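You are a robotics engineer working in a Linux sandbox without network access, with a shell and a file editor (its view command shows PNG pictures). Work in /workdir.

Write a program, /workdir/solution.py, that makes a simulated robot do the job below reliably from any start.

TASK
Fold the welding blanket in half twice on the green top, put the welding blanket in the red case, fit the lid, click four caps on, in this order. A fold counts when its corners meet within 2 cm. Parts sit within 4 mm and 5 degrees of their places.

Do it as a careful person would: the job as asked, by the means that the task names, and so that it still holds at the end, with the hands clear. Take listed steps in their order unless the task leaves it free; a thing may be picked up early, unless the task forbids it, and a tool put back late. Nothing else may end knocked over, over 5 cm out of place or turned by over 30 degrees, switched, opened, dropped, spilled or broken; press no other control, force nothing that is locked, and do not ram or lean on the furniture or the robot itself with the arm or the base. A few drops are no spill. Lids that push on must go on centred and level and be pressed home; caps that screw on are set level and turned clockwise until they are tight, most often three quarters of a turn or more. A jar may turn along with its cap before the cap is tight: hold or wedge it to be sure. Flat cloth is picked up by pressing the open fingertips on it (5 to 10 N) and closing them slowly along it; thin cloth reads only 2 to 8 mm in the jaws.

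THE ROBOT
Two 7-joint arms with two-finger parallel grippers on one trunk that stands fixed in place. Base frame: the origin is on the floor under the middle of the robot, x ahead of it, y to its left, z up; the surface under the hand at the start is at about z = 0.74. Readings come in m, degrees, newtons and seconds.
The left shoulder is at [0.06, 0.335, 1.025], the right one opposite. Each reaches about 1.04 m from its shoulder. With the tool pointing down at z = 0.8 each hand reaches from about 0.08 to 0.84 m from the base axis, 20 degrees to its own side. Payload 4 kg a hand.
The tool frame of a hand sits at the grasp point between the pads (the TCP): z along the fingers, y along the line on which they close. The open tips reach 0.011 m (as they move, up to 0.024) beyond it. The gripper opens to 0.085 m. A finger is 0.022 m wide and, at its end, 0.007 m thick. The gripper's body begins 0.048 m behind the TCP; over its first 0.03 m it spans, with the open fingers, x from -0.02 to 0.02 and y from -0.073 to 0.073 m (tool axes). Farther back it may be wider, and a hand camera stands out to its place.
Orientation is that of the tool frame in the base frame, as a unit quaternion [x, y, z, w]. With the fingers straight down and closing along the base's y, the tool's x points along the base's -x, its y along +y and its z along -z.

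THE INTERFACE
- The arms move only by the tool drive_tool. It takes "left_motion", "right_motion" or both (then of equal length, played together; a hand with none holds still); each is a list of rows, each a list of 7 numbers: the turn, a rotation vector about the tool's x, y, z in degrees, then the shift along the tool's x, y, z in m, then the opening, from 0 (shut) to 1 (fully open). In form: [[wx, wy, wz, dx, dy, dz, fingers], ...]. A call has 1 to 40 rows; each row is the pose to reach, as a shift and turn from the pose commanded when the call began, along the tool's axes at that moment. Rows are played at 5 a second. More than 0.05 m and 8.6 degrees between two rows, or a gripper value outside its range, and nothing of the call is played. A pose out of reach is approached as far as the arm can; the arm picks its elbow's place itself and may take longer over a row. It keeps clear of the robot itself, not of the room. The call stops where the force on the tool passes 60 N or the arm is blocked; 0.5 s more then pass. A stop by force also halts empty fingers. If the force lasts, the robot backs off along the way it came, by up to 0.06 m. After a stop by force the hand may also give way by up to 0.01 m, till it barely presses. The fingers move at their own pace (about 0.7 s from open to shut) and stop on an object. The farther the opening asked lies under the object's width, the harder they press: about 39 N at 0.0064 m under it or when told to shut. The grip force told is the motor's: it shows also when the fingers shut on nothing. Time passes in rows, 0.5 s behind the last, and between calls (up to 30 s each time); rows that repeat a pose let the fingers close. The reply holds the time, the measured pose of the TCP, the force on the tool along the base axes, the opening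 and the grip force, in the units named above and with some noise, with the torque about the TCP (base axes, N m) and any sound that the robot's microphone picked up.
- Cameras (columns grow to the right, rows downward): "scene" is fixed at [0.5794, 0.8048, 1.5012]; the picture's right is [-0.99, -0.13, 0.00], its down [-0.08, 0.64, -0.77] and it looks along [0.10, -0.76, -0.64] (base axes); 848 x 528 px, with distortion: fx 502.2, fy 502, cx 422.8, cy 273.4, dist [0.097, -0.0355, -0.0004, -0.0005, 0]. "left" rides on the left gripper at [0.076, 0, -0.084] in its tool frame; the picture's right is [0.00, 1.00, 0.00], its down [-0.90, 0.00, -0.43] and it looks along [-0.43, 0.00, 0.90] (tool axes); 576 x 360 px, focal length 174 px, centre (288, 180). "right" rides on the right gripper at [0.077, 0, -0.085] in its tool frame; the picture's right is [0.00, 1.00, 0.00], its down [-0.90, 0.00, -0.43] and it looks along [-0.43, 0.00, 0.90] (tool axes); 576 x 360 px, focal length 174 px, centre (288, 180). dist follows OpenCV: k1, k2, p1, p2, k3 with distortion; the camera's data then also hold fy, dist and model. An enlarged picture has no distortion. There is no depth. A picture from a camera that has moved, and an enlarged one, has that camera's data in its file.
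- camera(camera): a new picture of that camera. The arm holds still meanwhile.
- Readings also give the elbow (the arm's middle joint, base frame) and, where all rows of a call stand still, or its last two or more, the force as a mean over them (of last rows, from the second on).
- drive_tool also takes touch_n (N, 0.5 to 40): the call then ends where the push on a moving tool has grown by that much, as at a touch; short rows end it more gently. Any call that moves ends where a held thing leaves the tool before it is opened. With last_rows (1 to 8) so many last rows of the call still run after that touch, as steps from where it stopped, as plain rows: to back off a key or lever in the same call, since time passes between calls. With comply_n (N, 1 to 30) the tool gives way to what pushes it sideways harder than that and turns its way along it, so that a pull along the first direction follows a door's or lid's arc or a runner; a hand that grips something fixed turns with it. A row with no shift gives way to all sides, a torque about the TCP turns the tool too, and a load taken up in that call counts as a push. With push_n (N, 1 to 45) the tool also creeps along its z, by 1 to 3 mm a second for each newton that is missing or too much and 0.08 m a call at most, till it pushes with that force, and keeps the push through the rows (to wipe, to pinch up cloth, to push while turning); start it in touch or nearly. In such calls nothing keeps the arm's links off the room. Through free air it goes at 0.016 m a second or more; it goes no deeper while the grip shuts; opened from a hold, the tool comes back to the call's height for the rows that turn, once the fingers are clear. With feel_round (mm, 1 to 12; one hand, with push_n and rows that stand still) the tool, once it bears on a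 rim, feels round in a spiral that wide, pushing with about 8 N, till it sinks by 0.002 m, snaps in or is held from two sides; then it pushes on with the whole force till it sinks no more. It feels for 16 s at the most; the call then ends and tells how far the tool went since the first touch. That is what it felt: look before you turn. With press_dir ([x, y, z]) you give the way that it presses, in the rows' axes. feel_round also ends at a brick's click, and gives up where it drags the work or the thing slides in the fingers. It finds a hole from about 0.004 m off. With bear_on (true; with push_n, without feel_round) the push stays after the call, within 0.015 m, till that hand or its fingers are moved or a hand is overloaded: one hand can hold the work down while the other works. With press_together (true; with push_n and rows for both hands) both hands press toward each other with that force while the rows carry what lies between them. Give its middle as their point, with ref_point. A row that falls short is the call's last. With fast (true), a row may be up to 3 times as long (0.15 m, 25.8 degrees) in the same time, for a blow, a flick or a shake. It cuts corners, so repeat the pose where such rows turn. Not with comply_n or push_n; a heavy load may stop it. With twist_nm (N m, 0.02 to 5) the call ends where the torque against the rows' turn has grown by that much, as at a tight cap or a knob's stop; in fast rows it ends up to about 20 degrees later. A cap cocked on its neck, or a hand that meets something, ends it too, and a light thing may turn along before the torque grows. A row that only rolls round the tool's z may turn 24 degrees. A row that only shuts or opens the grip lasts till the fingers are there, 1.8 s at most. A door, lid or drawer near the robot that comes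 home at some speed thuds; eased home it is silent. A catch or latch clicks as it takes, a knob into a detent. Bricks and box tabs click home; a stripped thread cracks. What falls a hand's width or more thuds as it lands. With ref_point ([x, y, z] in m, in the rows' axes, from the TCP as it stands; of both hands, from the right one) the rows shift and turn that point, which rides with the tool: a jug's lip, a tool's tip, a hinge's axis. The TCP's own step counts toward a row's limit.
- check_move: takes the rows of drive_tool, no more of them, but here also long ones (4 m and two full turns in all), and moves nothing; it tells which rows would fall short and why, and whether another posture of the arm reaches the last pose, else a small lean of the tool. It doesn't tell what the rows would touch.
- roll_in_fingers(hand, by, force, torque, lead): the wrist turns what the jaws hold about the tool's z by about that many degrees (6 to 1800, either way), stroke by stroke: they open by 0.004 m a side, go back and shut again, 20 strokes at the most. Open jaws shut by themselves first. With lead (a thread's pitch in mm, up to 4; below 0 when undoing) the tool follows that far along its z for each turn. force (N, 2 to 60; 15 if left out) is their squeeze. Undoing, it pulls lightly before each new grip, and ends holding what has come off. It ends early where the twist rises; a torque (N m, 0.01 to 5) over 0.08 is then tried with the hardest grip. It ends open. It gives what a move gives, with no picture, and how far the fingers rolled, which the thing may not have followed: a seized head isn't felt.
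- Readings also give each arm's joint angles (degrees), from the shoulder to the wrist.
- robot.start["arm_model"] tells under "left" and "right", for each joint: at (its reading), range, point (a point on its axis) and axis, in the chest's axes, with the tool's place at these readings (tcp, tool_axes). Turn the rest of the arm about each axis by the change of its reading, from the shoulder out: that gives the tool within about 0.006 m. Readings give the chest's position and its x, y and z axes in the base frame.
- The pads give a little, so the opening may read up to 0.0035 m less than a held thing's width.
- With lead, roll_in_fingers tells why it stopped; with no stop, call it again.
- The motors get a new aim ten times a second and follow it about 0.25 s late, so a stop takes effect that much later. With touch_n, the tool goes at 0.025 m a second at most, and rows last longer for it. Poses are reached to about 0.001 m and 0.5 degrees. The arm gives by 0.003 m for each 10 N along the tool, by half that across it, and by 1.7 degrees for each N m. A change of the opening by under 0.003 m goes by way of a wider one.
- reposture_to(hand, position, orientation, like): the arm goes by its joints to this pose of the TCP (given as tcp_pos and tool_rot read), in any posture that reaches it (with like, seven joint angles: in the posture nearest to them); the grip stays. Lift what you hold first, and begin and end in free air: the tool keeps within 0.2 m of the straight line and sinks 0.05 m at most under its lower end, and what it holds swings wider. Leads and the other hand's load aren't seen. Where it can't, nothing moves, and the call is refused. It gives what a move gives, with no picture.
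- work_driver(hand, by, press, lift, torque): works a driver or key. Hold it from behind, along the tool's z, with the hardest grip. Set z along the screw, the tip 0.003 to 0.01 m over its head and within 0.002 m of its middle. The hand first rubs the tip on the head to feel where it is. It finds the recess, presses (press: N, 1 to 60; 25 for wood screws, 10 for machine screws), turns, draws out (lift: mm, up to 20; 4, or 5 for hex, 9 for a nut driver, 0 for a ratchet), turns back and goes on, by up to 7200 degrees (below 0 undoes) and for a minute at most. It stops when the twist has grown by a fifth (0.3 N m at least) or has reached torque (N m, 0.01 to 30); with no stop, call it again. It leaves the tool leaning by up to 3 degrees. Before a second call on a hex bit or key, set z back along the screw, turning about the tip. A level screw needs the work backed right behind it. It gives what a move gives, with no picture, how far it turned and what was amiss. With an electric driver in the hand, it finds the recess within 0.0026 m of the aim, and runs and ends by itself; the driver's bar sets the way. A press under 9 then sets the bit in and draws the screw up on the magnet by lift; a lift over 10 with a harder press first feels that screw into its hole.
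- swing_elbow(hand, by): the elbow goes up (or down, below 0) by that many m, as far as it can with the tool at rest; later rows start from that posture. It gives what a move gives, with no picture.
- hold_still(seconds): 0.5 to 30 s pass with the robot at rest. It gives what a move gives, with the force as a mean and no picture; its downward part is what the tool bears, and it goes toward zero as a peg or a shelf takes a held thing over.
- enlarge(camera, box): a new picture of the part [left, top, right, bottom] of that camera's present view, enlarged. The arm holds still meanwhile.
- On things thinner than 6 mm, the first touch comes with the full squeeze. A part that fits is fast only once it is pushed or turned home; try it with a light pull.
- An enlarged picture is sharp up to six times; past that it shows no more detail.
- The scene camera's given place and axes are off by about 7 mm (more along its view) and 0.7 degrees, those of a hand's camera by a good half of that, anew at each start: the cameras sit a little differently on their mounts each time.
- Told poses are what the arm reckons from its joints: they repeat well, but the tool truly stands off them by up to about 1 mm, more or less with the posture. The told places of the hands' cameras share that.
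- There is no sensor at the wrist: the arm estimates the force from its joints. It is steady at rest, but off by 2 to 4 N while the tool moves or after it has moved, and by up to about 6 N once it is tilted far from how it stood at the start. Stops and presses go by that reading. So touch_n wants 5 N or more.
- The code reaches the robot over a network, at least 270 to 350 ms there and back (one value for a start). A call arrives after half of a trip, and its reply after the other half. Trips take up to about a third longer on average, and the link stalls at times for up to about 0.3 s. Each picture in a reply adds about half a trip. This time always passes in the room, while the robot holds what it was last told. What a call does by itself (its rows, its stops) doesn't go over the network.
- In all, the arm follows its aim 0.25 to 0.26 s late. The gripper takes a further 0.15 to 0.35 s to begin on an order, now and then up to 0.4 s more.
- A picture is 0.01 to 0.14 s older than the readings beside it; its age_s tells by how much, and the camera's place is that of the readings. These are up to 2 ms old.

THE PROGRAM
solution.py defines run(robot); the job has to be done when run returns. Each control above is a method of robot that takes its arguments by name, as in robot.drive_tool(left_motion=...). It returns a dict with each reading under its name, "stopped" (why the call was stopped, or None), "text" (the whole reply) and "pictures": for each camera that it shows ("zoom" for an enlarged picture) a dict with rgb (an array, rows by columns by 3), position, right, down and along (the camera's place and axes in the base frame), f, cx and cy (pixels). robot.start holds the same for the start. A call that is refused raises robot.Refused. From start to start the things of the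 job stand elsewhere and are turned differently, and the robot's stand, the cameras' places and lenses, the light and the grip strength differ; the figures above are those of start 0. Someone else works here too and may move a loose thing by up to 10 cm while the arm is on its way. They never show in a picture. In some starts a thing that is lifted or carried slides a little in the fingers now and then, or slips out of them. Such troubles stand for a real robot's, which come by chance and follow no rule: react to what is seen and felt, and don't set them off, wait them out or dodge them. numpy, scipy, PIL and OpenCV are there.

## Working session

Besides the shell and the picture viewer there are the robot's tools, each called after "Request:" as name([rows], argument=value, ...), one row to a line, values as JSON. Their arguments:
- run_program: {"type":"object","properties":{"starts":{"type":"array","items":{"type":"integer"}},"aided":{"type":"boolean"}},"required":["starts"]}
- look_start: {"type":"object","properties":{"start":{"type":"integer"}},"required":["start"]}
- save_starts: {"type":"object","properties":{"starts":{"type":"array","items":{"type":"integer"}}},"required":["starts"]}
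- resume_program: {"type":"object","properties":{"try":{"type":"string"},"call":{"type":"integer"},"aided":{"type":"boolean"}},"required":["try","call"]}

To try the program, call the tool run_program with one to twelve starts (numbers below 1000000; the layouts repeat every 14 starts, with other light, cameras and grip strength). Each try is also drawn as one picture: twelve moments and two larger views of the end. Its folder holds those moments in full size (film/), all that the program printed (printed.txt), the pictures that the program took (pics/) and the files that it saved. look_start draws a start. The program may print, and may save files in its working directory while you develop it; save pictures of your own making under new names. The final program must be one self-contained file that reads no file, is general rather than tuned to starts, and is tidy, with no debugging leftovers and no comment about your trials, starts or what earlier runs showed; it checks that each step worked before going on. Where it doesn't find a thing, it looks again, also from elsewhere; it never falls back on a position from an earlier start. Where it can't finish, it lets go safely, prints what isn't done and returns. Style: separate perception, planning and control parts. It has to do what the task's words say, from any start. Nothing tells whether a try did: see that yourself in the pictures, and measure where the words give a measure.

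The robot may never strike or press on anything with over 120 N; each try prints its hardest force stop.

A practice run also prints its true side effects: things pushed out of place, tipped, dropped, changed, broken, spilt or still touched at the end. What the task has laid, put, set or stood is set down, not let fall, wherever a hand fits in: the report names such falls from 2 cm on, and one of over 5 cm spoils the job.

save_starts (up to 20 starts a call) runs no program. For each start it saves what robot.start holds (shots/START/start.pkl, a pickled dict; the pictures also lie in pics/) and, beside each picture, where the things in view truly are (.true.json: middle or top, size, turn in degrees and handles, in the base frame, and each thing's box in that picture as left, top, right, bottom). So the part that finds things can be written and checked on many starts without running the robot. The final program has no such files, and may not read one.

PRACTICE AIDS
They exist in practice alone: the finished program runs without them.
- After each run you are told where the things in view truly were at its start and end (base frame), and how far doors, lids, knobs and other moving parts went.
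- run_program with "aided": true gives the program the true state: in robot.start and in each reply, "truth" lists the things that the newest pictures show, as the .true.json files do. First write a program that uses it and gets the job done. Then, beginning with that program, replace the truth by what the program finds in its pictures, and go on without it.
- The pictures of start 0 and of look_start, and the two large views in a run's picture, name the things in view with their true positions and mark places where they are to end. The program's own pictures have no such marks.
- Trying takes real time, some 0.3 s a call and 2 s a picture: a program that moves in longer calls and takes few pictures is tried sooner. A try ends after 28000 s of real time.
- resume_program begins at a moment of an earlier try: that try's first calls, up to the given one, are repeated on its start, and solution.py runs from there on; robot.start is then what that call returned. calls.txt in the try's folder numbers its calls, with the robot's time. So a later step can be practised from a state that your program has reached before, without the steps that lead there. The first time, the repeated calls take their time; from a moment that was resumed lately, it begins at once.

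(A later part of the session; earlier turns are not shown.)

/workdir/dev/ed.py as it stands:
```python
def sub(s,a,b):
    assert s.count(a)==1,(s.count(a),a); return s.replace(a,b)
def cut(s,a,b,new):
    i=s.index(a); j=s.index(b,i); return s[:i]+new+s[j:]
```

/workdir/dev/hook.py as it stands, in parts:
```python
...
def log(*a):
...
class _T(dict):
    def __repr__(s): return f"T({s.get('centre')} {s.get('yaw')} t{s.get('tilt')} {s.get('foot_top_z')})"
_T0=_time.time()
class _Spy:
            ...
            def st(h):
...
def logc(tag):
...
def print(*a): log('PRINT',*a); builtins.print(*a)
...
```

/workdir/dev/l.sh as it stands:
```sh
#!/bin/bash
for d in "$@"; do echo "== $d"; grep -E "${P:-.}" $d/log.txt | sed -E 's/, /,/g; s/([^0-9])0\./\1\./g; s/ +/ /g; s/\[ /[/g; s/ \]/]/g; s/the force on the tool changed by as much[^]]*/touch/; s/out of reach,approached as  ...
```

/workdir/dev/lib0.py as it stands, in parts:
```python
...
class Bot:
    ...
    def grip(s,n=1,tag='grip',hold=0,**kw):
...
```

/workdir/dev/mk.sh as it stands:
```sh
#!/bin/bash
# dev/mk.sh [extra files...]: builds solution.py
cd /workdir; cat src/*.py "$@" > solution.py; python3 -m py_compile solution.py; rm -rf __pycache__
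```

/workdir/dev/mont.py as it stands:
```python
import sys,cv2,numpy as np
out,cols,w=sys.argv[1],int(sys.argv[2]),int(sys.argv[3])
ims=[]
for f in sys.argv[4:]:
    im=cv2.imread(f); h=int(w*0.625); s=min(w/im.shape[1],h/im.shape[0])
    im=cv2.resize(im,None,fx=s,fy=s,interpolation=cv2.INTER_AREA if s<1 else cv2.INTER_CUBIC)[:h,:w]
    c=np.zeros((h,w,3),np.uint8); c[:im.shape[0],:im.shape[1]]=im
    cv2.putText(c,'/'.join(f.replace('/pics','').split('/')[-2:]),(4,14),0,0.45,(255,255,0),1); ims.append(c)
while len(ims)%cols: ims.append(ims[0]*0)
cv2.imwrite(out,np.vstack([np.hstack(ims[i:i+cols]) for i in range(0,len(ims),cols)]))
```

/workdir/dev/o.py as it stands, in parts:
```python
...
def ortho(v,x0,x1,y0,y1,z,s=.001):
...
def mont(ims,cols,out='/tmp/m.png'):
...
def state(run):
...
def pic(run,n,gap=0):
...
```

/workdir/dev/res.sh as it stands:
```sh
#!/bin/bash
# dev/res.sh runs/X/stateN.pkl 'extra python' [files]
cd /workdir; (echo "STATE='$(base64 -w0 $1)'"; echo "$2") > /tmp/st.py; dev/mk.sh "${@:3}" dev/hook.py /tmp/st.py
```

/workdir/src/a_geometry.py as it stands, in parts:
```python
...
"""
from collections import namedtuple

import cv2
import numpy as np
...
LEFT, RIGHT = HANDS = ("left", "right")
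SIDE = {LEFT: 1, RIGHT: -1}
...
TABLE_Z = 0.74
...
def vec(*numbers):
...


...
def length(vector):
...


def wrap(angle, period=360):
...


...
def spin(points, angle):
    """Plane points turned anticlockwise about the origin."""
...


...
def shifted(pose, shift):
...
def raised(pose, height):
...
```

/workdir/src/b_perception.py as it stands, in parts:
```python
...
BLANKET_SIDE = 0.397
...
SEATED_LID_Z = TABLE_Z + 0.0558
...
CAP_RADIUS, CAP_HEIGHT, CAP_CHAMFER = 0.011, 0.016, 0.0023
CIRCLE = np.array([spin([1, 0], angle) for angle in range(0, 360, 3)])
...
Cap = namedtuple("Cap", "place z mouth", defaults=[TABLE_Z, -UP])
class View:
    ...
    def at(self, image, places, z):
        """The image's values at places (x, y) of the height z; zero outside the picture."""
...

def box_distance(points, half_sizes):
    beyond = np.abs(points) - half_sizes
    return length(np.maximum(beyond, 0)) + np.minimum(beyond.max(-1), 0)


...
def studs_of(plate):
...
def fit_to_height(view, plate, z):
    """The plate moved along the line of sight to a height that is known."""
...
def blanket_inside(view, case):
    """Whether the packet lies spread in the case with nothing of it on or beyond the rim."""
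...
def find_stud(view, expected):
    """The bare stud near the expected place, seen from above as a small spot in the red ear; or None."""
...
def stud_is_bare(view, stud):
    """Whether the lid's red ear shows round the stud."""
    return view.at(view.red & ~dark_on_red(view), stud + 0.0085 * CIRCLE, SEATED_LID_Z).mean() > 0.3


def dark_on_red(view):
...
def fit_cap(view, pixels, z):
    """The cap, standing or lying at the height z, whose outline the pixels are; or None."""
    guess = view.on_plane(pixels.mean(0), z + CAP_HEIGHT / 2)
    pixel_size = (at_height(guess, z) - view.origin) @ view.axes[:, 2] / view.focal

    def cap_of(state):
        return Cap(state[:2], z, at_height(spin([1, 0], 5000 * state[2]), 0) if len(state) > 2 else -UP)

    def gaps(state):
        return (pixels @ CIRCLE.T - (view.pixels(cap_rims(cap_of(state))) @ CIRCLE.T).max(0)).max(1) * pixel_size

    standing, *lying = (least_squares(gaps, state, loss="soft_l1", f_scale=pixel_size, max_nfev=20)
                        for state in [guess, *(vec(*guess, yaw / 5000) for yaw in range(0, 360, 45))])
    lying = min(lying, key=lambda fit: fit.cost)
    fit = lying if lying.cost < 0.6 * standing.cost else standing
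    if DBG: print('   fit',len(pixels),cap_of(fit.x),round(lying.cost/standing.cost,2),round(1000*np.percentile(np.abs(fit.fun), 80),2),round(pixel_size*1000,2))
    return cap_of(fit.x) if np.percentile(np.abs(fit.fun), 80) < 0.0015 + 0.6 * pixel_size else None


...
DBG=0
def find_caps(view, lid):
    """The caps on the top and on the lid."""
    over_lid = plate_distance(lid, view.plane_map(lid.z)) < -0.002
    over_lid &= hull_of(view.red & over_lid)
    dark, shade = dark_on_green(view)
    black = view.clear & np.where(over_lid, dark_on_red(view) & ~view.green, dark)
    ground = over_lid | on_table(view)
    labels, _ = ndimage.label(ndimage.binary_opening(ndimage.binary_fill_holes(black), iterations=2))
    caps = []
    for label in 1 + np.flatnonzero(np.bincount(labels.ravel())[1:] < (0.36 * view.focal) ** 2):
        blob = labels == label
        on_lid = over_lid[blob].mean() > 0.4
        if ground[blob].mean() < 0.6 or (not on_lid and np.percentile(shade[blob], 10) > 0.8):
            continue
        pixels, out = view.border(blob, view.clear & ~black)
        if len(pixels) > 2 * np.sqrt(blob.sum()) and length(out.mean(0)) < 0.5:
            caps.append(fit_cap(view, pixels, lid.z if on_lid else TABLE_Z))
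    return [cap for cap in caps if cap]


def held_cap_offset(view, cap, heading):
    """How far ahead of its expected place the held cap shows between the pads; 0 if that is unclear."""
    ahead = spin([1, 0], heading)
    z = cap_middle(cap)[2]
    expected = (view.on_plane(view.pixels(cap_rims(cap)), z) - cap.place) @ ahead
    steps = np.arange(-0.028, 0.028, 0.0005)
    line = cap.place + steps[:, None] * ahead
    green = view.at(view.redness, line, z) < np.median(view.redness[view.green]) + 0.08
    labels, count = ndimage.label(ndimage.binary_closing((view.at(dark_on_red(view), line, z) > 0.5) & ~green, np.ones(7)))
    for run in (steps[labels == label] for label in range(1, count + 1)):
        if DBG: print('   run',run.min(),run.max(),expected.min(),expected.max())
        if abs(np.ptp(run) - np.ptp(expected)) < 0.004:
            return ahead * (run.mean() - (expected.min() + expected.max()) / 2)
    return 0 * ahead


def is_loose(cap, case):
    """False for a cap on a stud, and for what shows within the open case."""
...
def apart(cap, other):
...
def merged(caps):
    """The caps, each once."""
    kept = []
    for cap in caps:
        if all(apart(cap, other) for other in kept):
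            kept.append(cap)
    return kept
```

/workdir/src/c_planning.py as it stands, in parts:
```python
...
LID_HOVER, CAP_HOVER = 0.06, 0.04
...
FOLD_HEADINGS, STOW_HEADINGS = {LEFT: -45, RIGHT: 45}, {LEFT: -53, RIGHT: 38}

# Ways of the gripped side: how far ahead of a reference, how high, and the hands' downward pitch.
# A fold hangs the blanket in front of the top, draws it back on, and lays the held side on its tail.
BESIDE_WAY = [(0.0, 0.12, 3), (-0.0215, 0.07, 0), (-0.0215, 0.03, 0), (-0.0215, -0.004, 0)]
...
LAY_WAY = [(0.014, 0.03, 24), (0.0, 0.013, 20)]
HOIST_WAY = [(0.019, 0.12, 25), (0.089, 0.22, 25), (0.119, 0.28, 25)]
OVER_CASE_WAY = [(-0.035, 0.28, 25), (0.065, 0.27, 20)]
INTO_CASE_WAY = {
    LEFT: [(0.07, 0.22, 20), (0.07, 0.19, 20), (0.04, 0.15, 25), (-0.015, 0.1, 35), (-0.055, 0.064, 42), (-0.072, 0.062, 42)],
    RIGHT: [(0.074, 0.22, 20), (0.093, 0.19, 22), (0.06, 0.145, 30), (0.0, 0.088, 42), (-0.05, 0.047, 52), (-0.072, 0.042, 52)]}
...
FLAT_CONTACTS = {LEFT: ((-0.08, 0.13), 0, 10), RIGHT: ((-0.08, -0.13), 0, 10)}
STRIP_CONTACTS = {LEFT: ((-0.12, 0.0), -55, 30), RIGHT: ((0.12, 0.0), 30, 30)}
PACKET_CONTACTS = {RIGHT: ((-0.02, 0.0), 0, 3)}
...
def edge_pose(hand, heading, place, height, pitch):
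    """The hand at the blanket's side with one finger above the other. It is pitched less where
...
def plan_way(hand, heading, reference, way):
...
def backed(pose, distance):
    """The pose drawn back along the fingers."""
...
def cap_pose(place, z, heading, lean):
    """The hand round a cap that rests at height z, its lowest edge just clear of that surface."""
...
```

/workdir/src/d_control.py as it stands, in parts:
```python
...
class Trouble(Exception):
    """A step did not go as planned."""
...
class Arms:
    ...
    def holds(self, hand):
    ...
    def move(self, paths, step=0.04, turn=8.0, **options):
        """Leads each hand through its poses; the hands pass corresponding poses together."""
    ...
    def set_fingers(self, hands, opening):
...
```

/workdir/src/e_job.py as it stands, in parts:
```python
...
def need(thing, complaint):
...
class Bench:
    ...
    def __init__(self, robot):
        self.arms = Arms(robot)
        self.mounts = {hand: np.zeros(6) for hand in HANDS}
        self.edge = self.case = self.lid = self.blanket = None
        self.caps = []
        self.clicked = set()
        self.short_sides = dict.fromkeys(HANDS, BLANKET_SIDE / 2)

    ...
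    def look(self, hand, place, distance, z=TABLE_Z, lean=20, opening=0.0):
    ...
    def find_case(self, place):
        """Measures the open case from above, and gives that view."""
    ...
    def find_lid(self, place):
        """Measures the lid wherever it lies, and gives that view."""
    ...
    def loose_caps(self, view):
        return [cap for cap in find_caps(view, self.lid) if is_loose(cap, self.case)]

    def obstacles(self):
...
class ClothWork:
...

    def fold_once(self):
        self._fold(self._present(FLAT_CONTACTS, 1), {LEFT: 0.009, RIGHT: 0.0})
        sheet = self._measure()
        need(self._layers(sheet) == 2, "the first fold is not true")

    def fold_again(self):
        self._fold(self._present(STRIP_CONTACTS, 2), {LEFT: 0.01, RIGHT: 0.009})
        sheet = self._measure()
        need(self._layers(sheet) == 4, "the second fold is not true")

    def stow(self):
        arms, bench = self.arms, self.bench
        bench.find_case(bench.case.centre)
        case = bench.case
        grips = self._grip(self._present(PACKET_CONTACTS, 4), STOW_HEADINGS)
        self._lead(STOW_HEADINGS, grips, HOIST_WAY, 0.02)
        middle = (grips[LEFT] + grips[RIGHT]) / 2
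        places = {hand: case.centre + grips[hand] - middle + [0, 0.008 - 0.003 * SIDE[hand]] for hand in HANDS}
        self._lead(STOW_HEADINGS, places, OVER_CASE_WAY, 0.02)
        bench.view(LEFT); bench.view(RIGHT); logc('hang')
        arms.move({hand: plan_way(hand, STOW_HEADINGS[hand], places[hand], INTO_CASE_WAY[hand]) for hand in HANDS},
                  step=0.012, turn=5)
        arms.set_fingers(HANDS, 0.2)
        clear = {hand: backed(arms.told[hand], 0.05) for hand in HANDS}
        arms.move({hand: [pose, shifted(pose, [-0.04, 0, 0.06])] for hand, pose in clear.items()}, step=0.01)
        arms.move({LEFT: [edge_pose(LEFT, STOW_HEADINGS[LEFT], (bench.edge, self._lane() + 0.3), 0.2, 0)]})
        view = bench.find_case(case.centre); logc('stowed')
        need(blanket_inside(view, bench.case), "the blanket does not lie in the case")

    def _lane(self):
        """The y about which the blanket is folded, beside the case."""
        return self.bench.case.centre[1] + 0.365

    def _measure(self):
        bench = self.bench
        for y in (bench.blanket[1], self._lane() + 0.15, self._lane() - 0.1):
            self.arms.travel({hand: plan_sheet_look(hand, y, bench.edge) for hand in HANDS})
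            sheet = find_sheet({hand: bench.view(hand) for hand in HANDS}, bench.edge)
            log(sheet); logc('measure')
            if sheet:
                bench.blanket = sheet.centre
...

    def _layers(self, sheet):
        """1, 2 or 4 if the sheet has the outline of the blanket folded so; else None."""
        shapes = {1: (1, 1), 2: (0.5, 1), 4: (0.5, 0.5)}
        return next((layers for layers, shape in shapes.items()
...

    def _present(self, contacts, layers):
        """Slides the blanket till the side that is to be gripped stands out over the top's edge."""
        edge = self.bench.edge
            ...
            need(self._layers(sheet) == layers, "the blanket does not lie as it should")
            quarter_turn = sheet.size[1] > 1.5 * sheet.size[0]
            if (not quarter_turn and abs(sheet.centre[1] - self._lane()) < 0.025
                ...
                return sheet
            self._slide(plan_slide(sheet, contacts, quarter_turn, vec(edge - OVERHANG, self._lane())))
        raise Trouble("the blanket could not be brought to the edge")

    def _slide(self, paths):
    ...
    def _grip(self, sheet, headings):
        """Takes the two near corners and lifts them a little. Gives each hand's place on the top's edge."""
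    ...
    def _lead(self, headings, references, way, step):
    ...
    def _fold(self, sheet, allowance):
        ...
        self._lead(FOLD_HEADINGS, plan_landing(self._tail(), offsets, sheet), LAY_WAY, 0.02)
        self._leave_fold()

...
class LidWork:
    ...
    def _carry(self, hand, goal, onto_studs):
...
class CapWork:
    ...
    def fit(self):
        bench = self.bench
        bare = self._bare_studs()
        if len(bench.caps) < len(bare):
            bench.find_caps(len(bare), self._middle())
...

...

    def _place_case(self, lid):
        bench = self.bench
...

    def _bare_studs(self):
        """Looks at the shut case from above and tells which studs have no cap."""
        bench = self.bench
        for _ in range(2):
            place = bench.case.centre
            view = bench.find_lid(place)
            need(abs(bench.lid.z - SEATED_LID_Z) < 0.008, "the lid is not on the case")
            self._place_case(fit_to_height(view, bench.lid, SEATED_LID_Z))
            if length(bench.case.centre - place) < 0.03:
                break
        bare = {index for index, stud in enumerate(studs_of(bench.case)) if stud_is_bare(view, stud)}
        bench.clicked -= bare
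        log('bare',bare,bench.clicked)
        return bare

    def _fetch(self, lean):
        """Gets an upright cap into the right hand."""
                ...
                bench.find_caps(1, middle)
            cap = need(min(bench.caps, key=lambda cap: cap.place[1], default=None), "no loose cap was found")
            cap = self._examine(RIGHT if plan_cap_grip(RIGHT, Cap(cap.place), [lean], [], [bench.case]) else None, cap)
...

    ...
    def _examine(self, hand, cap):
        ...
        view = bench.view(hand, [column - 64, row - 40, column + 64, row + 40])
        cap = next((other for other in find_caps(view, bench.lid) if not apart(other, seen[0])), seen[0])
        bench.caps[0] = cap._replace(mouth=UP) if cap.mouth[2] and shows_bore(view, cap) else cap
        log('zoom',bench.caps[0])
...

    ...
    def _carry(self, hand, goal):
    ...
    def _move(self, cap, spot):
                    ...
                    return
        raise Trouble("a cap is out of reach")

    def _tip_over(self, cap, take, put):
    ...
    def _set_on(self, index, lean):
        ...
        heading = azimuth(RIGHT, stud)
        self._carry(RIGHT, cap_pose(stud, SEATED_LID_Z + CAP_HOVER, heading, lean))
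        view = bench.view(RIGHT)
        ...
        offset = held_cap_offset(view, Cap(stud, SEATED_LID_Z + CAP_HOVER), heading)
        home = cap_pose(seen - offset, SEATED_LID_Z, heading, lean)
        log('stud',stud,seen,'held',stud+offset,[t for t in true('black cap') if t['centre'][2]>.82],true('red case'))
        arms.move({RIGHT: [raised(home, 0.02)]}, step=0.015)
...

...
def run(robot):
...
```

```bash
cd /workdir && python3 - <<'E'
exec(open('dev/ed.py').read())
s=open('src/b_perception.py').read()
s=sub(s,"< 0.0015 + 0.6 * pixel_size","< 0.0005 + 0.55 * pixel_size")
s=sub(s,"        if ground[blob].mean() < 0.6 or (not","        cut_off = blob[2:-2, 2:-2].sum() < blob.sum()\n        if cut_off or ground[blob].mean() < 0.6 or (not")
s=sub(s,'''shows between the pads; 0 if that is unclear."""''','''has slid between the pads; 0 unless that is plain."""''')
s=sub(s,'''        if abs(np.ptp(run) - np.ptp(expected)) < 0.004:
            return ahead * (run.mean() - (expected.min() + expected.max()) / 2)
''','''        offset = run.mean() - (expected.min() + expected.max()) / 2
        if abs(np.ptp(run) - np.ptp(expected)) < 0.005 and abs(offset) > 0.003:
            return offset * ahead
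''')
s='\n'.join(l for l in s.split('\n') if 'DBG' not in l).replace("\n\ndef find_caps","\n\n\ndef find_caps")
open('src/b_perception.py','w').write(s)
s=open('src/e_job.py').read()
s=sub(s,"        self.caps = []\n        self.clicked","        self.caps, self.shadows = [], []\n        self.clicked")
s=sub(s,"        return [cap for cap in find_caps(view, self.lid) if is_loose(cap, self.case)]","""        return [cap for cap in find_caps(view, self.lid)
                if is_loose(cap, self.case) and all(apart(cap, shadow) for shadow in self.shadows)]""")
s=sub(s,"""if not apart(other, seen[0])), seen[0])
""","""if not apart(other, seen[0])), None)
        if not cap:
            bench.shadows.append(bench.caps.pop(0))
            return None
""")
s=sub(s,"        bare = self._bare_studs()\n","        bench.shadows = []\n        bare = self._bare_studs()\n")
open('src/e_job.py','w').write(s)
E
cat > /tmp/y.py <<'E'
_so=steps_of
def steps_of(bench):
    o=_so(bench); bench.caps=[]; bench.arms.wrist_bend={h:1 for h in HANDS}; bench.clicked=set(CL); return o
E
dev/res.sh runs/037_start2/state232.pkl "MAXTRY=1; CL=[1,3]
$(cat /tmp/y.py)"
```

```text
(no output)
```

Request:
resume_program(try="037_start2", call=262, aided=true)

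```text
start 2: the program ran to its end; ended at 713 s after 32 calls; force stops 0; side effects: none; picture: runs/040_start2/film.png
truly, at the start (base frame, m): welding blanket middle [0.723, -0.067, 0.741], its own corners [[0.513, 0.132, 0.741], [0.529, -0.269, 0.741], [0.926, -0.259, 0.741], [0.91, 0.141, 0.741]], 100% lying open; green top top [0.87, -0.05, 0.74], turned -90.0 degrees; blanket case top [0.715, -0.435, 0.744], turned -90.0 degrees; case lid middle [0.76, 0.354, 0.758], turned -6.0 degrees; black cap middle [0.563, 0.335, 0.748], turned 173.0 degrees; black cap middle [0.553, 0.262, 0.748], turned 1.0 degrees; black cap middle [0.534, 0.177, 0.748], turned -104.0 degrees; black cap middle [0.559, 0.464, 0.748], turned -56.0 degrees; red case middle [0.715, -0.435, 0.773], turned -90.0 degrees
truly, at the end (base frame, m): welding blanket middle [0.705, -0.431, 0.751], its own corners [[0.64, -0.527, 0.762], [0.671, -0.512, 0.745], [0.663, -0.533, 0.745], [0.631, -0.521, 0.763]], 23% lying open; green top top [0.87, -0.05, 0.74], turned -90.0 degrees; blanket case top [0.715, -0.435, 0.744], turned -90.0 degrees; case lid middle [0.715, -0.434, 0.81], turned -90.0 degrees; black cap middle [0.695, -0.027, 0.748], turned 145.0 degrees; black cap middle [0.886, -0.38, 0.748], turned -115.0 degrees; black cap middle [0.571, -0.042, 0.748], turned -136.0 degrees; black cap middle [0.651, -0.14, 0.748], turned -111.0 degrees; red case middle [0.715, -0.435, 0.773], turned -90.0 degrees
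Trying to click the caps on: the stud is not where it was.
Not done: click the caps on.
```

```bash
cd /workdir && grep -v "RECKON\|camera" runs/040_start2/log.txt | sed -E 's/ J\[[^]]*\]//; s/ r=[0-9]+//' > /tmp/log.txt; W=200 dev/l.sh /tmp;  dev/res.sh runs/037_start7/state163.pkl "MAXTRY=2; CL=[]
$(cat /tmp/y.py)"; tail -3 runs/039_start7/calls.txt
```

```text
== /tmp
STEP 6 click the caps on after call 0
1 [follow<travel<look] t=643.2 r [.65 -.4258 .9718] F[-1.4,1.6,-.7] w.0 g36
found lid P([.7172 -.4341] 270.1 z.7949 t[.2 -.5]) [T([.715,-.434,.81] -90.0 t0 [.792,.828])]
bare {0,1,2} {3}
3 [follow<travel<look] t=647.4 r [.592 -.0707 .9732] F[.0,-.5,.4] w.0 g35
5 [follow<travel<look] t=650.2 r [.5494 -.1274 .9732] F[-.3,-.4,.1] w.0 g35
found caps [C([.6971 -.0264] z.740 up),C([.5985 -.492] z.796 SIDE158),C([.9523 -.4969] z.740 up)]
7 [follow<travel<look] t=655.5 r [.8957 -.4875 .7994] F[-.9,.2,.1] w.0358 g0
cap C([.9523 -.4969] z.740 up) [C([.9514 -.4996] z.740 up)] [T([.695,-.027,.748] 145.0 t0 [.74,.756]),T([.886,-.38,.748] -115.0 t180 [.74,.756]),T([.949,-.499,.748] -161.0 t0 [.74,.756]),T([.594,-.501
9 [picture<view<_examine] enlarge right
zoom C([.9514 -.4995] z.740 up)
10 [follow<travel<_take] t=659.0 r [.9396 -.5007 .774] F[-1.3,2.1,.0] w.0358 g0
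11 [follow<travel<_take] t=660.1 r [.9414 -.499 .776] F[-1.9,1.6,.2] w.0358 g0
12 [touch<_take<_move] t=662.2 r [.9529 -.4991 .7489] F[-1.8,1.2,.1] w.0358 g0
13 [set_fingers<_take<_move] t=664.1 r [.9528 -.4986 .75] F[-1.3,1.1,.0] w.0221 g44
14 [follow<_carry<_move] t=672.8 r [.5741 -.0398 .7631] F[-1.3,.6,1.4] w.0218 g44
15 [touch<_set_down<_move] t=675.0 r [.5743 -.0392 .7506] F[-1.6,.8,-.1] w.0218 g44
16 [set_fingers<_release<_set_down] t=676.7 r [.5743 -.0392 .7507] F[-1.0,.5,-1.1] w.0355 g0
17 [_release<_set_down<_move] t=677.9 r [.5636 -.0451 .7766] F[-.2,.0,-.3] w.0355 g0
18 [follow<travel<look] t=682.0 r [.552 -.4795 .8622] F[.0,1.3,-1.9] w.0355 g0
cap C([.5985 -.492] z.796 SIDE158) [C([.5962 -.5009] z.796 up)] [T([.695,-.027,.748] 145.0 t0 [.74,.756]),T([.886,-.38,.748] -115.0 t180 [.74,.756]),T([.571,-.042,.748] -136.0 t0 [.74,.756]),T([.594,-
20 [picture<view<_examine] enlarge right
zoom C([.5961 -.5009] z.796 up)
21 [follow<travel<_take] t=685.5 r [.5918 -.4983 .8311] F[-1.4,.5,-.4] w.0355 g0
22 [touch<_take<_fetch] t=687.5 r [.5982 -.5019 .8025] F[-1.3,.7,.1] w.0355 g0
23 [set_fingers<_take<_fetch] t=689.4 r [.5979 -.5018 .8022] F[-1.2,.6,-.4] w.0218 g44
24 [follow<_carry<_set_on] t=693.8 r [.8591 -.4937 .8427] F[-1.8,.2,-1.2] w.0218 g44
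26 [follow<_carry<_put_back] t=700.2 r [.6544 -.1385 .7601] F[-1.1,1.4,.1] w.0218 g44
27 [touch<_set_down<_put_back] t=702.5 r [.6548 -.1392 .747] F[-.5,1.3,.6] w.0218 g44
28 [set_fingers<_release<_set_down] t=704.4 r [.655 -.1392 .7473] F[-.7,1.5,.3] w.0355 g0
29 [_release<_set_down<_put_back] t=705.8 r [.6482 -.1412 .7759] F[-.4,1.2,-1.0] w.0355 g0
PRINT Trying to click the caps on: the stud is not where it was.
30 [let_go] t=707.6 r [.6475 -.1419 .8719] F[-1.4,-.3,-1.8] w.0355 g0
31 [follow<travel<rest] t=711.5 r [.4497 -.5504 .979] F[-.4,.4,-.5] w.0 g36
32 [follow<travel<rest] t=712.5 r [.4506 -.5505 .9804] F[-.1,.8,-1.1] w.0 g35
PRINT Not done: click the caps on.
221 501.8 s camera
222 502.2 s enlarge
223 507.4 s drive_tool
```

```bash
cd /workdir && paste <(cut -d' ' -f1,2,4 runs/037_start2/calls.txt) <(cut -d' ' -f2 runs/040_start2/calls.txt) | awk '{d=$4-$2; if(d-p>.25||p-d>.25) print $0,d; p=d}' | head -20; ls runs/040_start2/film
```

```text
40 85.7 reposture_to	85.4 -0.3
46 94.8 drive_tool	94.1 -0.7
63 136.6 reposture_to	135.0 -1.6
82 183.8 drive_tool	182.0 -1.8
93 207.7 drive_tool	204.9 -2.8
94 209.6 drive_tool	206.4 -3.2
101 231.7 drive_tool	228.0 -3.7
104 240.5 drive_tool	236.2 -4.3
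130 317.1 reposture_to	313.8 -3.3
136 334.8 drive_tool	331.1 -3.7
152 366.6 drive_tool	363.4 -3.2
158 379.6 drive_tool	376.6 -3
170 410.2 drive_tool	407.4 -2.8
180 437.7 drive_tool	435.1 -2.6
185 445.1 drive_tool	441.8 -3.3
196 474.7 drive_tool	471.4 -3.3
202 485.3 drive_tool	485.9 0.6
242 572.4 drive_tool	573.5 1.1
243 575.8 drive_tool	591.1 15.3
244 577.5 drive_tool	593.2 15.7
00_0s.png
01_27s.png
02_63s.png
03_92s.png
04_126s.png
05_170s.png
06_232s.png
07_295s.png
08_370s.png
09_461s.png
10_600s.png
11_713s.png
```

View /workdir/runs/040_start2/film.png

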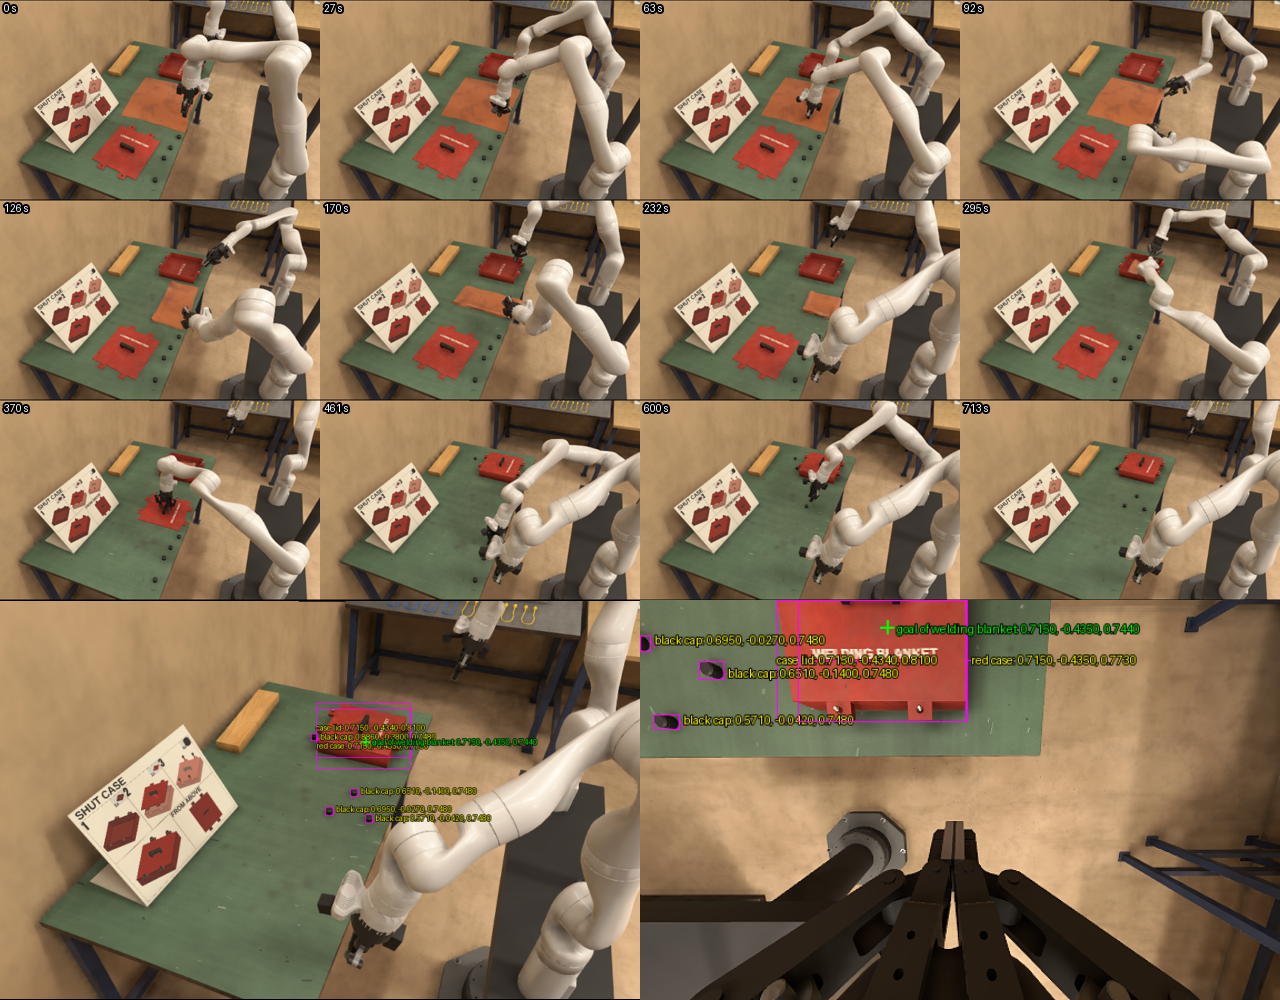

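```bash
cd /workdir && ls runs/040_start2/pics/*.png | xargs -n1 basename | tr '\n' ' '; python3 dev/mont.py /tmp/m.png 2 576 $(ls runs/040_start2/pics/*right.png | tail -6 | sed -n '1p;6p')
```

```text
307_right.png 309_right.png 311_right.png 313_right.png 315_right.png 316_zoom.png 327_right.png 328_zoom.png 333_right.png 
```

View /tmp/m.png

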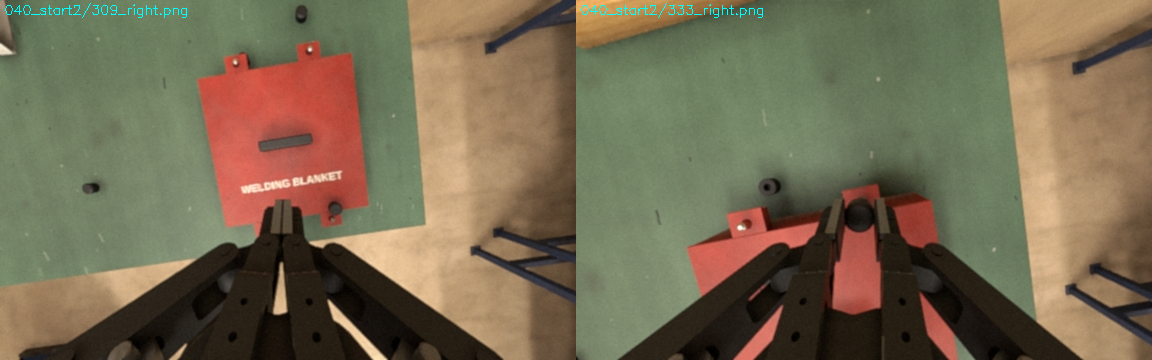

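```bash
cd /workdir && python3 - <<'E'
exec(open('dev/ed.py').read())
s=open('src/e_job.py').read()
s=cut(s,"    def _place_case","    def _fetch",'''    def _bare_studs(self):
        """Measures the shut case, looks at both pairs of studs and tells which have no cap."""
        bench = self.bench
        view = bench.find_lid(bench.case.centre)
        need(abs(bench.lid.z - SEATED_LID_Z) < 0.008, "the lid is not on the case")
        bench.lid = lid = fit_to_height(view, bench.lid, SEATED_LID_Z)
        bench.case = bench.case._replace(centre=lid.centre, yaw=bench.case.yaw + wrap(lid.yaw - bench.case.yaw, 180))
        studs, bare = studs_of(bench.case), set()
        for pair in ([0, 1], [2, 3]):
            view = bench.look(RIGHT, studs[pair].mean(0), 0.22, SEATED_LID_Z)
            bare |= {index for index in pair if stud_is_bare(view, studs[index])}
        bench.clicked -= bare
        log('bare',bare,bench.clicked)
        return bare

''')
s=cut(s,"        self._carry(RIGHT, cap_pose(stud,","        home = cap_pose(seen",'''        behind = Cap(stud - spin([0.022, 0], heading), SEATED_LID_Z + CAP_HOVER)
        self._carry(RIGHT, cap_pose(behind.place, behind.z, heading, lean))
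        view = bench.view(RIGHT)
        seen = need(find_stud(view, stud), "the stud is not where it was")
        offset = held_cap_offset(view, behind, heading)
''')
s=sub(s,"'held',stud+offset","'held',offset,behind.place+offset")
open('src/e_job.py','w').write(s)
s=open('dev/hook.py').read()
s=sub(s,'''f"T({s.get('centre')} {s.get('yaw')} t{s.get('tilt')} {s.get('foot_top_z')})"''','''f"T({s.get('centre')} t{s.get('tilt')})" if 'cap' in s['name'] else f"T({s.get('centre')} {s.get('yaw')} t{s.get('tilt')} {s.get('foot_top_z')})"''')
open('dev/hook.py','w').write(s)
E
cat > dev/s.sh <<'E'
#!/bin/bash
# short log: dev/s.sh run [awk-range-regex-from] ; env P W
mkdir -p /tmp/L; awk -v a="${2:-.}" -v b="${3:-@@@}" '$0~a{f=1} $0~b{f=0} f' runs/$1/log.txt | grep -v "RECKON\|camera\|enlarge" | sed -E 's/ J\[[^]]*\]//g; s/ r=[0-9]+//; s/; the commanded pose is now the measured one//; s/follow<//; s/the right tool went since the first touch/went/; s/stopped in row 4 .right hand.: it sank and bears again, or is held from two sides/sank/' > /tmp/L/log.txt; dev/l.sh /tmp/L | tail -n +2
E
chmod +x dev/s.sh; dev/res.sh runs/037_start2/state232.pkl "MAXTRY=3; CL=[]
$(cat /tmp/y.py)"; tail -1 runs/040_start2/calls.txt
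```

```text
294 712.5 s drive_tool
```

Request:
resume_program(try="040_start2", call=262, aided=true)

```text
start 2: the program ran to its end; ended at 892 s after 125 calls; force stops 0; side effects: none; picture: runs/041_start2/film.png
truly, at the start (base frame, m): welding blanket middle [0.723, -0.067, 0.741], its own corners [[0.513, 0.132, 0.741], [0.529, -0.269, 0.741], [0.926, -0.259, 0.741], [0.91, 0.141, 0.741]], 100% lying open; green top top [0.87, -0.05, 0.74], turned -90.0 degrees; blanket case top [0.715, -0.435, 0.744], turned -90.0 degrees; case lid middle [0.76, 0.354, 0.758], turned -6.0 degrees; black cap middle [0.563, 0.335, 0.748], turned 173.0 degrees; black cap middle [0.553, 0.262, 0.748], turned 1.0 degrees; black cap middle [0.534, 0.177, 0.748], turned -104.0 degrees; black cap middle [0.559, 0.464, 0.748], turned -56.0 degrees; red case middle [0.715, -0.435, 0.773], turned -90.0 degrees
truly, at the end (base frame, m): green top top [0.87, -0.05, 0.74], turned -90.0 degrees; blanket case top [0.715, -0.435, 0.744], turned -90.0 degrees; case lid middle [0.715, -0.434, 0.81], turned -90.0 degrees; black cap middle [0.695, -0.027, 0.748], turned 145.0 degrees; black cap middle [0.886, -0.38, 0.748], turned -115.0 degrees; black cap middle [0.571, -0.042, 0.748], turned -137.0 degrees; black cap middle [0.855, -0.495, 0.804], turned -142.0 degrees; red case middle [0.715, -0.435, 0.773], turned -90.0 degrees
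Trying to click the caps on: a cap is out of reach.
Trying to click the caps on: the stud is not where it was.
Trying to click the caps on: a cap is out of reach.
Not done: click the caps on.
```

```bash
cd /workdir && P="^bare|^found|^zoom|^stud|PRINT|^top|!!|^above" W=210 dev/s.sh 041_start2
```

```text
found lid P([.7171 -.4339] 270.1 z.7951 t[.1 -.4]) [T([.715,-.434,.81] -90.0 t0 [.792,.828])]
bare {0,1,2,3} set()
found caps [C([.6973 -.0264] z.740 up),C([.9524 -.4968] z.740 up),C([.5975 -.4931] z.796 SIDE165),C([.8888 -.3761] z.740 SIDE168)]
zoom C([.9512 -.4994] z.740 up)
zoom C([.5962 -.501] z.796 up)
stud [.8572 -.4937] [.8579 -.4958] held [. -.] [.8356 -.4894] [T([.833,-.488,.844] t8)] [T([.715,-.435,.773] -90.0 t0 [.74,.807])]
33 [touch<_set_on<fit] t=706.0 r [.8586 -.4956 .813] F[-1.3,.6,.1] w.0218 g44 !! ["stopped in row 9 (right hand): touch]
34 [press<_set_on<fit] t=710.0 r [.8588 -.4963 .8035] F[-2.0,.3,2.4] w.0218 g44 !! ['went: [-.0003,-.0006,-.0091]','heard: snap','sank']
above home [-.0006 -.0003 .0009]
zoom C([.8883 -.3802] z.740 DOWN)
PRINT Trying to click the caps on: a cap is out of reach.
found lid P([.7173 -.4336] 270.1 z.7949 t[.1 -.3]) [T([.715,-.434,.81] -90.0 t0 [.792,.828])]
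bare {0,1,2,3} set()
found caps [C([.6974 -.0265] z.740 up),C([.5746 -.0397] z.740 up),C([.8884 -.3762] z.740 SIDE164)]
zoom C([.5734 -.0395] z.740 up)
PRINT Trying to click the caps on: the stud is not where it was.
found lid P([.7174 -.434] 270.1 z.7952 t[.1 -.3]) [T([.715,-.434,.81] -90.0 t0 [.792,.828])]
bare {0,1,2,3} set()
found caps [C([.6971 -.0264] z.740 up),C([.5741 -.0415] z.740 up),C([.8872 -.3756] z.740 SIDE-4)]
zoom C([.8882 -.3801] z.740 DOWN)
PRINT Trying to click the caps on: a cap is out of reach.
PRINT Not done: click the caps on.
```

```bash
cd /workdir && ls runs/041_start2/pics/*.png | xargs -n1 basename | sed 's/_right.png//' | tr '\n' ' '; cat > /tmp/t.py <<'E'
exec(open('/workdir/dev/o.py').read())
r='041_start2'; st=state(r)
fs=[int(f[-13:-10]) for f in sorted(glob.glob(f'/workdir/runs/{r}/pics/*right.png'))]
ims=[]
for n in fs:
    v=pic(r,n)
    if length(v.origin[:2]-[.84,-.435])<.04:
        im=ortho(v,.83,.88,-.52,-.47,SEATED_LID_Z,.0002); ims.append(im)
        s=studs_of(st['case'])[0]
        print(n,s,v.origin,np.median(v.light[v.red]),v.at(v.light,s+.0085*CIRCLE[::10],SEATED_LID_Z).round(),v.at(v.redness,s+.0085*CIRCLE[::10],SEATED_LID_Z).round(1))
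mont(ims,3)
E
python3 /tmp/t.py
```

```text
308 310 313 315 317 319 321 323 324_zoom.png 334 335_zoom.png 340 347 348_zoom.png 352 354 356 359 361 363 366_left.png 368_left.png 372 374 377_left.png 379_left.png 382 384 386 388 389_zoom.png 395 402 404 406 408 410 412 416_left.png 418_left.png 421 423 426_left.png 428_left.png 431 433 435 436_zoom.png 313 [ 0.8573 -0.4933] [ 0.835  -0.4335  1.0131] 185.81049 [167. 178. 181. 182. 181. 176. 172. 161. 163. 160. 163. 164.] [0.9 0.9 0.9 0.9 0.8 0.8 0.8 0.8 0.7 0.6 0.6 0.8]
354 [ 0.8573 -0.4933] [ 0.837  -0.4343  1.0116] 182.38007 [ 70.  80.  92. 102.  93.  84.  88.  78.  72.  70.  69.  71.] [0.3 0.5 0.7 0.8 0.7 0.6 0.3 0.2 0.1 0.1 0.1 0.1]
404 [ 0.8573 -0.4933] [ 0.8366 -0.4349  1.0133] 183.54605 [ 67.  83.  96. 104. 100.  81.  85.  78.  72.  70.  71.  71.] [0.3 0.6 0.7 0.7 0.7 0.6 0.3 0.1 0.1 0.1 0.1 0.1]
```

View /tmp/m.png

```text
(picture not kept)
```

```bash
cd /workdir && python3 - <<'E'
exec(open('dev/ed.py').read())
s=open('src/b_perception.py').read()
s=sub(s,'''    return view.at(view.red & ~dark_on_red(view), stud + 0.0085 * CIRCLE, SEATED_LID_Z).mean() > 0.3''','''    disc = stud + np.sqrt(np.linspace(0, 1, 10))[:, None, None] * 0.01 * CIRCLE
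    log('share',view.at(view.red & ~dark_on_red(view), disc, SEATED_LID_Z + CAP_HEIGHT / 2).mean())
    return view.at(view.red & ~dark_on_red(view), disc, SEATED_LID_Z + CAP_HEIGHT / 2).mean() > 0.4''')
open('src/b_perception.py','w').write(s)
s=open('src/e_job.py').read()
s=s.replace("self.shadows","self.passed_over").replace("bench.shadows","bench.passed_over").replace("apart(cap, shadow) for shadow in","apart(cap, other) for other in")
s=sub(s,'''        raise Trouble("a cap is out of reach")
''','''        self._pass_over(cap)

    def _pass_over(self, cap):
        """Leaves aside what is no cap after all, or one that no hand can grip."""
        self.bench.passed_over.append(cap)
        self.bench.caps = [other for other in self.bench.caps if apart(cap, other)]
''')
s=sub(s,"            bench.passed_over.append(bench.caps.pop(0))\n","            self._pass_over(seen[0])\n")
s=sub(s,'"no loose cap was found"','"no loose cap was found within reach"')

# cloth: retries, checks and a safe way to let go
s=cut(s,"    def fold_once(self):","    def _lane(self)",'''    def fold_once(self):
        self._double(1, FLAT_CONTACTS, FLAT_ALLOWANCE)

    def fold_again(self):
        self._double(2, STRIP_CONTACTS, STRIP_ALLOWANCE)

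    def stow(self):
        bench = self.bench
        if not blanket_inside(bench.find_case(bench.case.centre), bench.case):
            with self._safely(STOW_HEADINGS):
                self._lay_in_case(self._present(self._measure(), 4, PACKET_CONTACTS))
            need(blanket_inside(bench.find_case(bench.case.centre), bench.case), "the blanket does not lie in the case")
            logc('stowed')

    def _double(self, layers, contacts, allowance):
        """Folds the blanket that lies in so many layers in half."""
        sheet = self._measure()
        if layers_of(sheet) != 2 * layers:
            with self._safely(FOLD_HEADINGS):
                self._fold(self._present(sheet, layers, contacts), allowance)
            need(layers_of(self._measure()) == 2 * layers, "the fold is not true")

    @contextmanager
    def _safely(self, headings):
        """On trouble, lays what the hands still hold of the blanket back on the top."""
        try:
            yield
        except Trouble:
            arms = self.arms
            hands = [hand for hand in HANDS if arms.holds(hand) and arms.told[hand].tip[2] > TABLE_Z + 0.03]
            if hands:
                aside = self._lane() - np.mean([arms.told[hand].tip[1] for hand in HANDS])
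                places = {hand: vec(self.bench.edge, arms.told[hand].tip[1] + aside) for hand in HANDS}
                arms.move({hand: [raised(arms.told[hand], 0.04), *plan_way(hand, headings[hand], places[hand], SET_DOWN_WAY)]
                           for hand in HANDS}, step=0.02)
            if any(arms.holds(hand) for hand in HANDS):
                self._leave_blanket()
            raise

    def _lay_in_case(self, sheet):
        arms, bench = self.arms, self.bench
        grips = self._grip(sheet, STOW_HEADINGS)
        self._lead(STOW_HEADINGS, grips, HOIST_WAY, 0.02)
        middle = (grips[LEFT] + grips[RIGHT]) / 2
        places = {hand: bench.case.centre + grips[hand] - middle + [0, 0.008 - 0.003 * SIDE[hand]] for hand in HANDS}
        self._lead(STOW_HEADINGS, places, OVER_CASE_WAY, 0.02)
        bench.view(LEFT); bench.view(RIGHT); logc('hang')
        arms.move({hand: plan_way(hand, STOW_HEADINGS[hand], places[hand], INTO_CASE_WAY[hand]) for hand in HANDS},
                  step=0.012, turn=5)
        arms.set_fingers(HANDS, 0.2)
        clear = {hand: backed(arms.told[hand], 0.05) for hand in HANDS}
        arms.move({hand: [pose, shifted(pose, [-0.04, 0, 0.06])] for hand, pose in clear.items()}, step=0.01)
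        arms.move({LEFT: [edge_pose(LEFT, STOW_HEADINGS[LEFT], (bench.edge, self._lane() + 0.3), 0.2, 0)]})

''')
s=cut(s,"    def _layers(self","            quarter_turn =",'''    def _present(self, sheet, layers, contacts):
        """Slides the blanket till the side that is to be gripped stands out over the top's edge."""
        edge = self.bench.edge
        for _ in range(5):
            need(layers_of(sheet) == layers, "the blanket does not lie as it should")
''')
s=sub(s,"self._lane())))\n        raise","self._lane())))\n            sheet = self._measure()\n        raise")
s=s.replace("_leave_fold","_leave_blanket")
open('src/e_job.py','w').write(s)
s=open('src/b_perception.py').read()
s=sub(s,"def box_distance",'''def layers_of(sheet):
    """1, 2 or 4 if the sheet has the outline of the blanket folded so; else None."""
    shapes = {1: (1, 1), 2: (0.5, 1), 4: (0.5, 0.5)}
    return next((layers for layers, shape in shapes.items()
                 if np.abs(np.sort(sheet.size) - np.multiply(shape, BLANKET_SIDE)).max() < 0.018), None)


def box_distance''')
open('src/b_perception.py','w').write(s)
s=open('src/c_planning.py').read()
s=sub(s,"\n# Ways of the gripped side","""# How far short of the tail a fold is let go, since the side unrolls as it leaves the fingers.
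FLAT_ALLOWANCE, STRIP_ALLOWANCE = {LEFT: 0.009, RIGHT: 0.0}, {LEFT: 0.01, RIGHT: 0.009}

# Ways of the gripped side""")
s=sub(s,"HOIST_WAY =","SET_DOWN_WAY = [(0.05, 0.28, 35), (0.17, 0.2, 35), (0.17, 0.05, 45)]\nHOIST_WAY =")
open('src/c_planning.py','w').write(s)
s=open('src/a_geometry.py').read()
s=sub(s,"from collections import namedtuple\n","from collections import namedtuple\nfrom contextlib import contextmanager\n")
open('src/a_geometry.py','w').write(s)
E
grep -n "def stud_is_bare" -A5 src/b_perception.py | cut -c1-100; dev/res.sh runs/037_start7/state163.pkl "MAXTRY=3; CL=[]
$(cat /tmp/y.py)"
```

```text
374:def stud_is_bare(view, stud):
375-    """Whether the lid's red ear shows round the stud."""
376-    disc = stud + np.sqrt(np.linspace(0, 1, 10))[:, None, None] * 0.01 * CIRCLE
377-    log('share',view.at(view.red & ~dark_on_red(view), disc, SEATED_LID_Z + CAP_HEIGHT / 2).mean
378-    return view.at(view.red & ~dark_on_red(view), disc, SEATED_LID_Z + CAP_HEIGHT / 2).mean() > 
379-
```

Request:
resume_program(try="039_start7", call=222, aided=true)

```text
start 7: the program ran to its end; ended at 765 s after 117 calls; force stops 0; side effects: none; picture: runs/042_start7/film.png
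truly, at the start (base frame, m): welding blanket middle [0.776, 0.008, 0.741], its own corners [[0.571, 0.213, 0.741], [0.576, -0.189, 0.741], [0.974, -0.19, 0.741], [0.969, 0.211, 0.744]], 100% lying open; green top top [0.87, 0.0, 0.74], turned -90.0 degrees; blanket case top [0.715, -0.385, 0.744], turned -90.0 degrees; case lid middle [0.778, 0.442, 0.758], turned 169.0 degrees; black cap middle [0.568, 0.316, 0.748], turned -48.0 degrees; black cap middle [0.572, 0.364, 0.748], turned 37.0 degrees; black cap middle [0.613, 0.228, 0.748], turned -64.0 degrees; black cap middle [0.558, 0.452, 0.748], turned -134.0 degrees; red case middle [0.715, -0.385, 0.773], turned -90.0 degrees
truly, at the end (base frame, m): green top top [0.87, 0.0, 0.74], turned -90.0 degrees; blanket case top [0.715, -0.385, 0.744], turned -90.0 degrees; case lid middle [0.716, -0.386, 0.81], turned -90.0 degrees; black cap middle [0.855, -0.445, 0.804], turned -108.0 degrees; black cap middle [0.575, -0.325, 0.804], turned -24.0 degrees; black cap middle [0.855, -0.325, 0.804], turned -104.0 degrees; black cap middle [0.575, -0.445, 0.804], turned 142.0 degrees; red case middle [0.715, -0.385, 0.773], turned -90.0 degrees
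The job is done.
```

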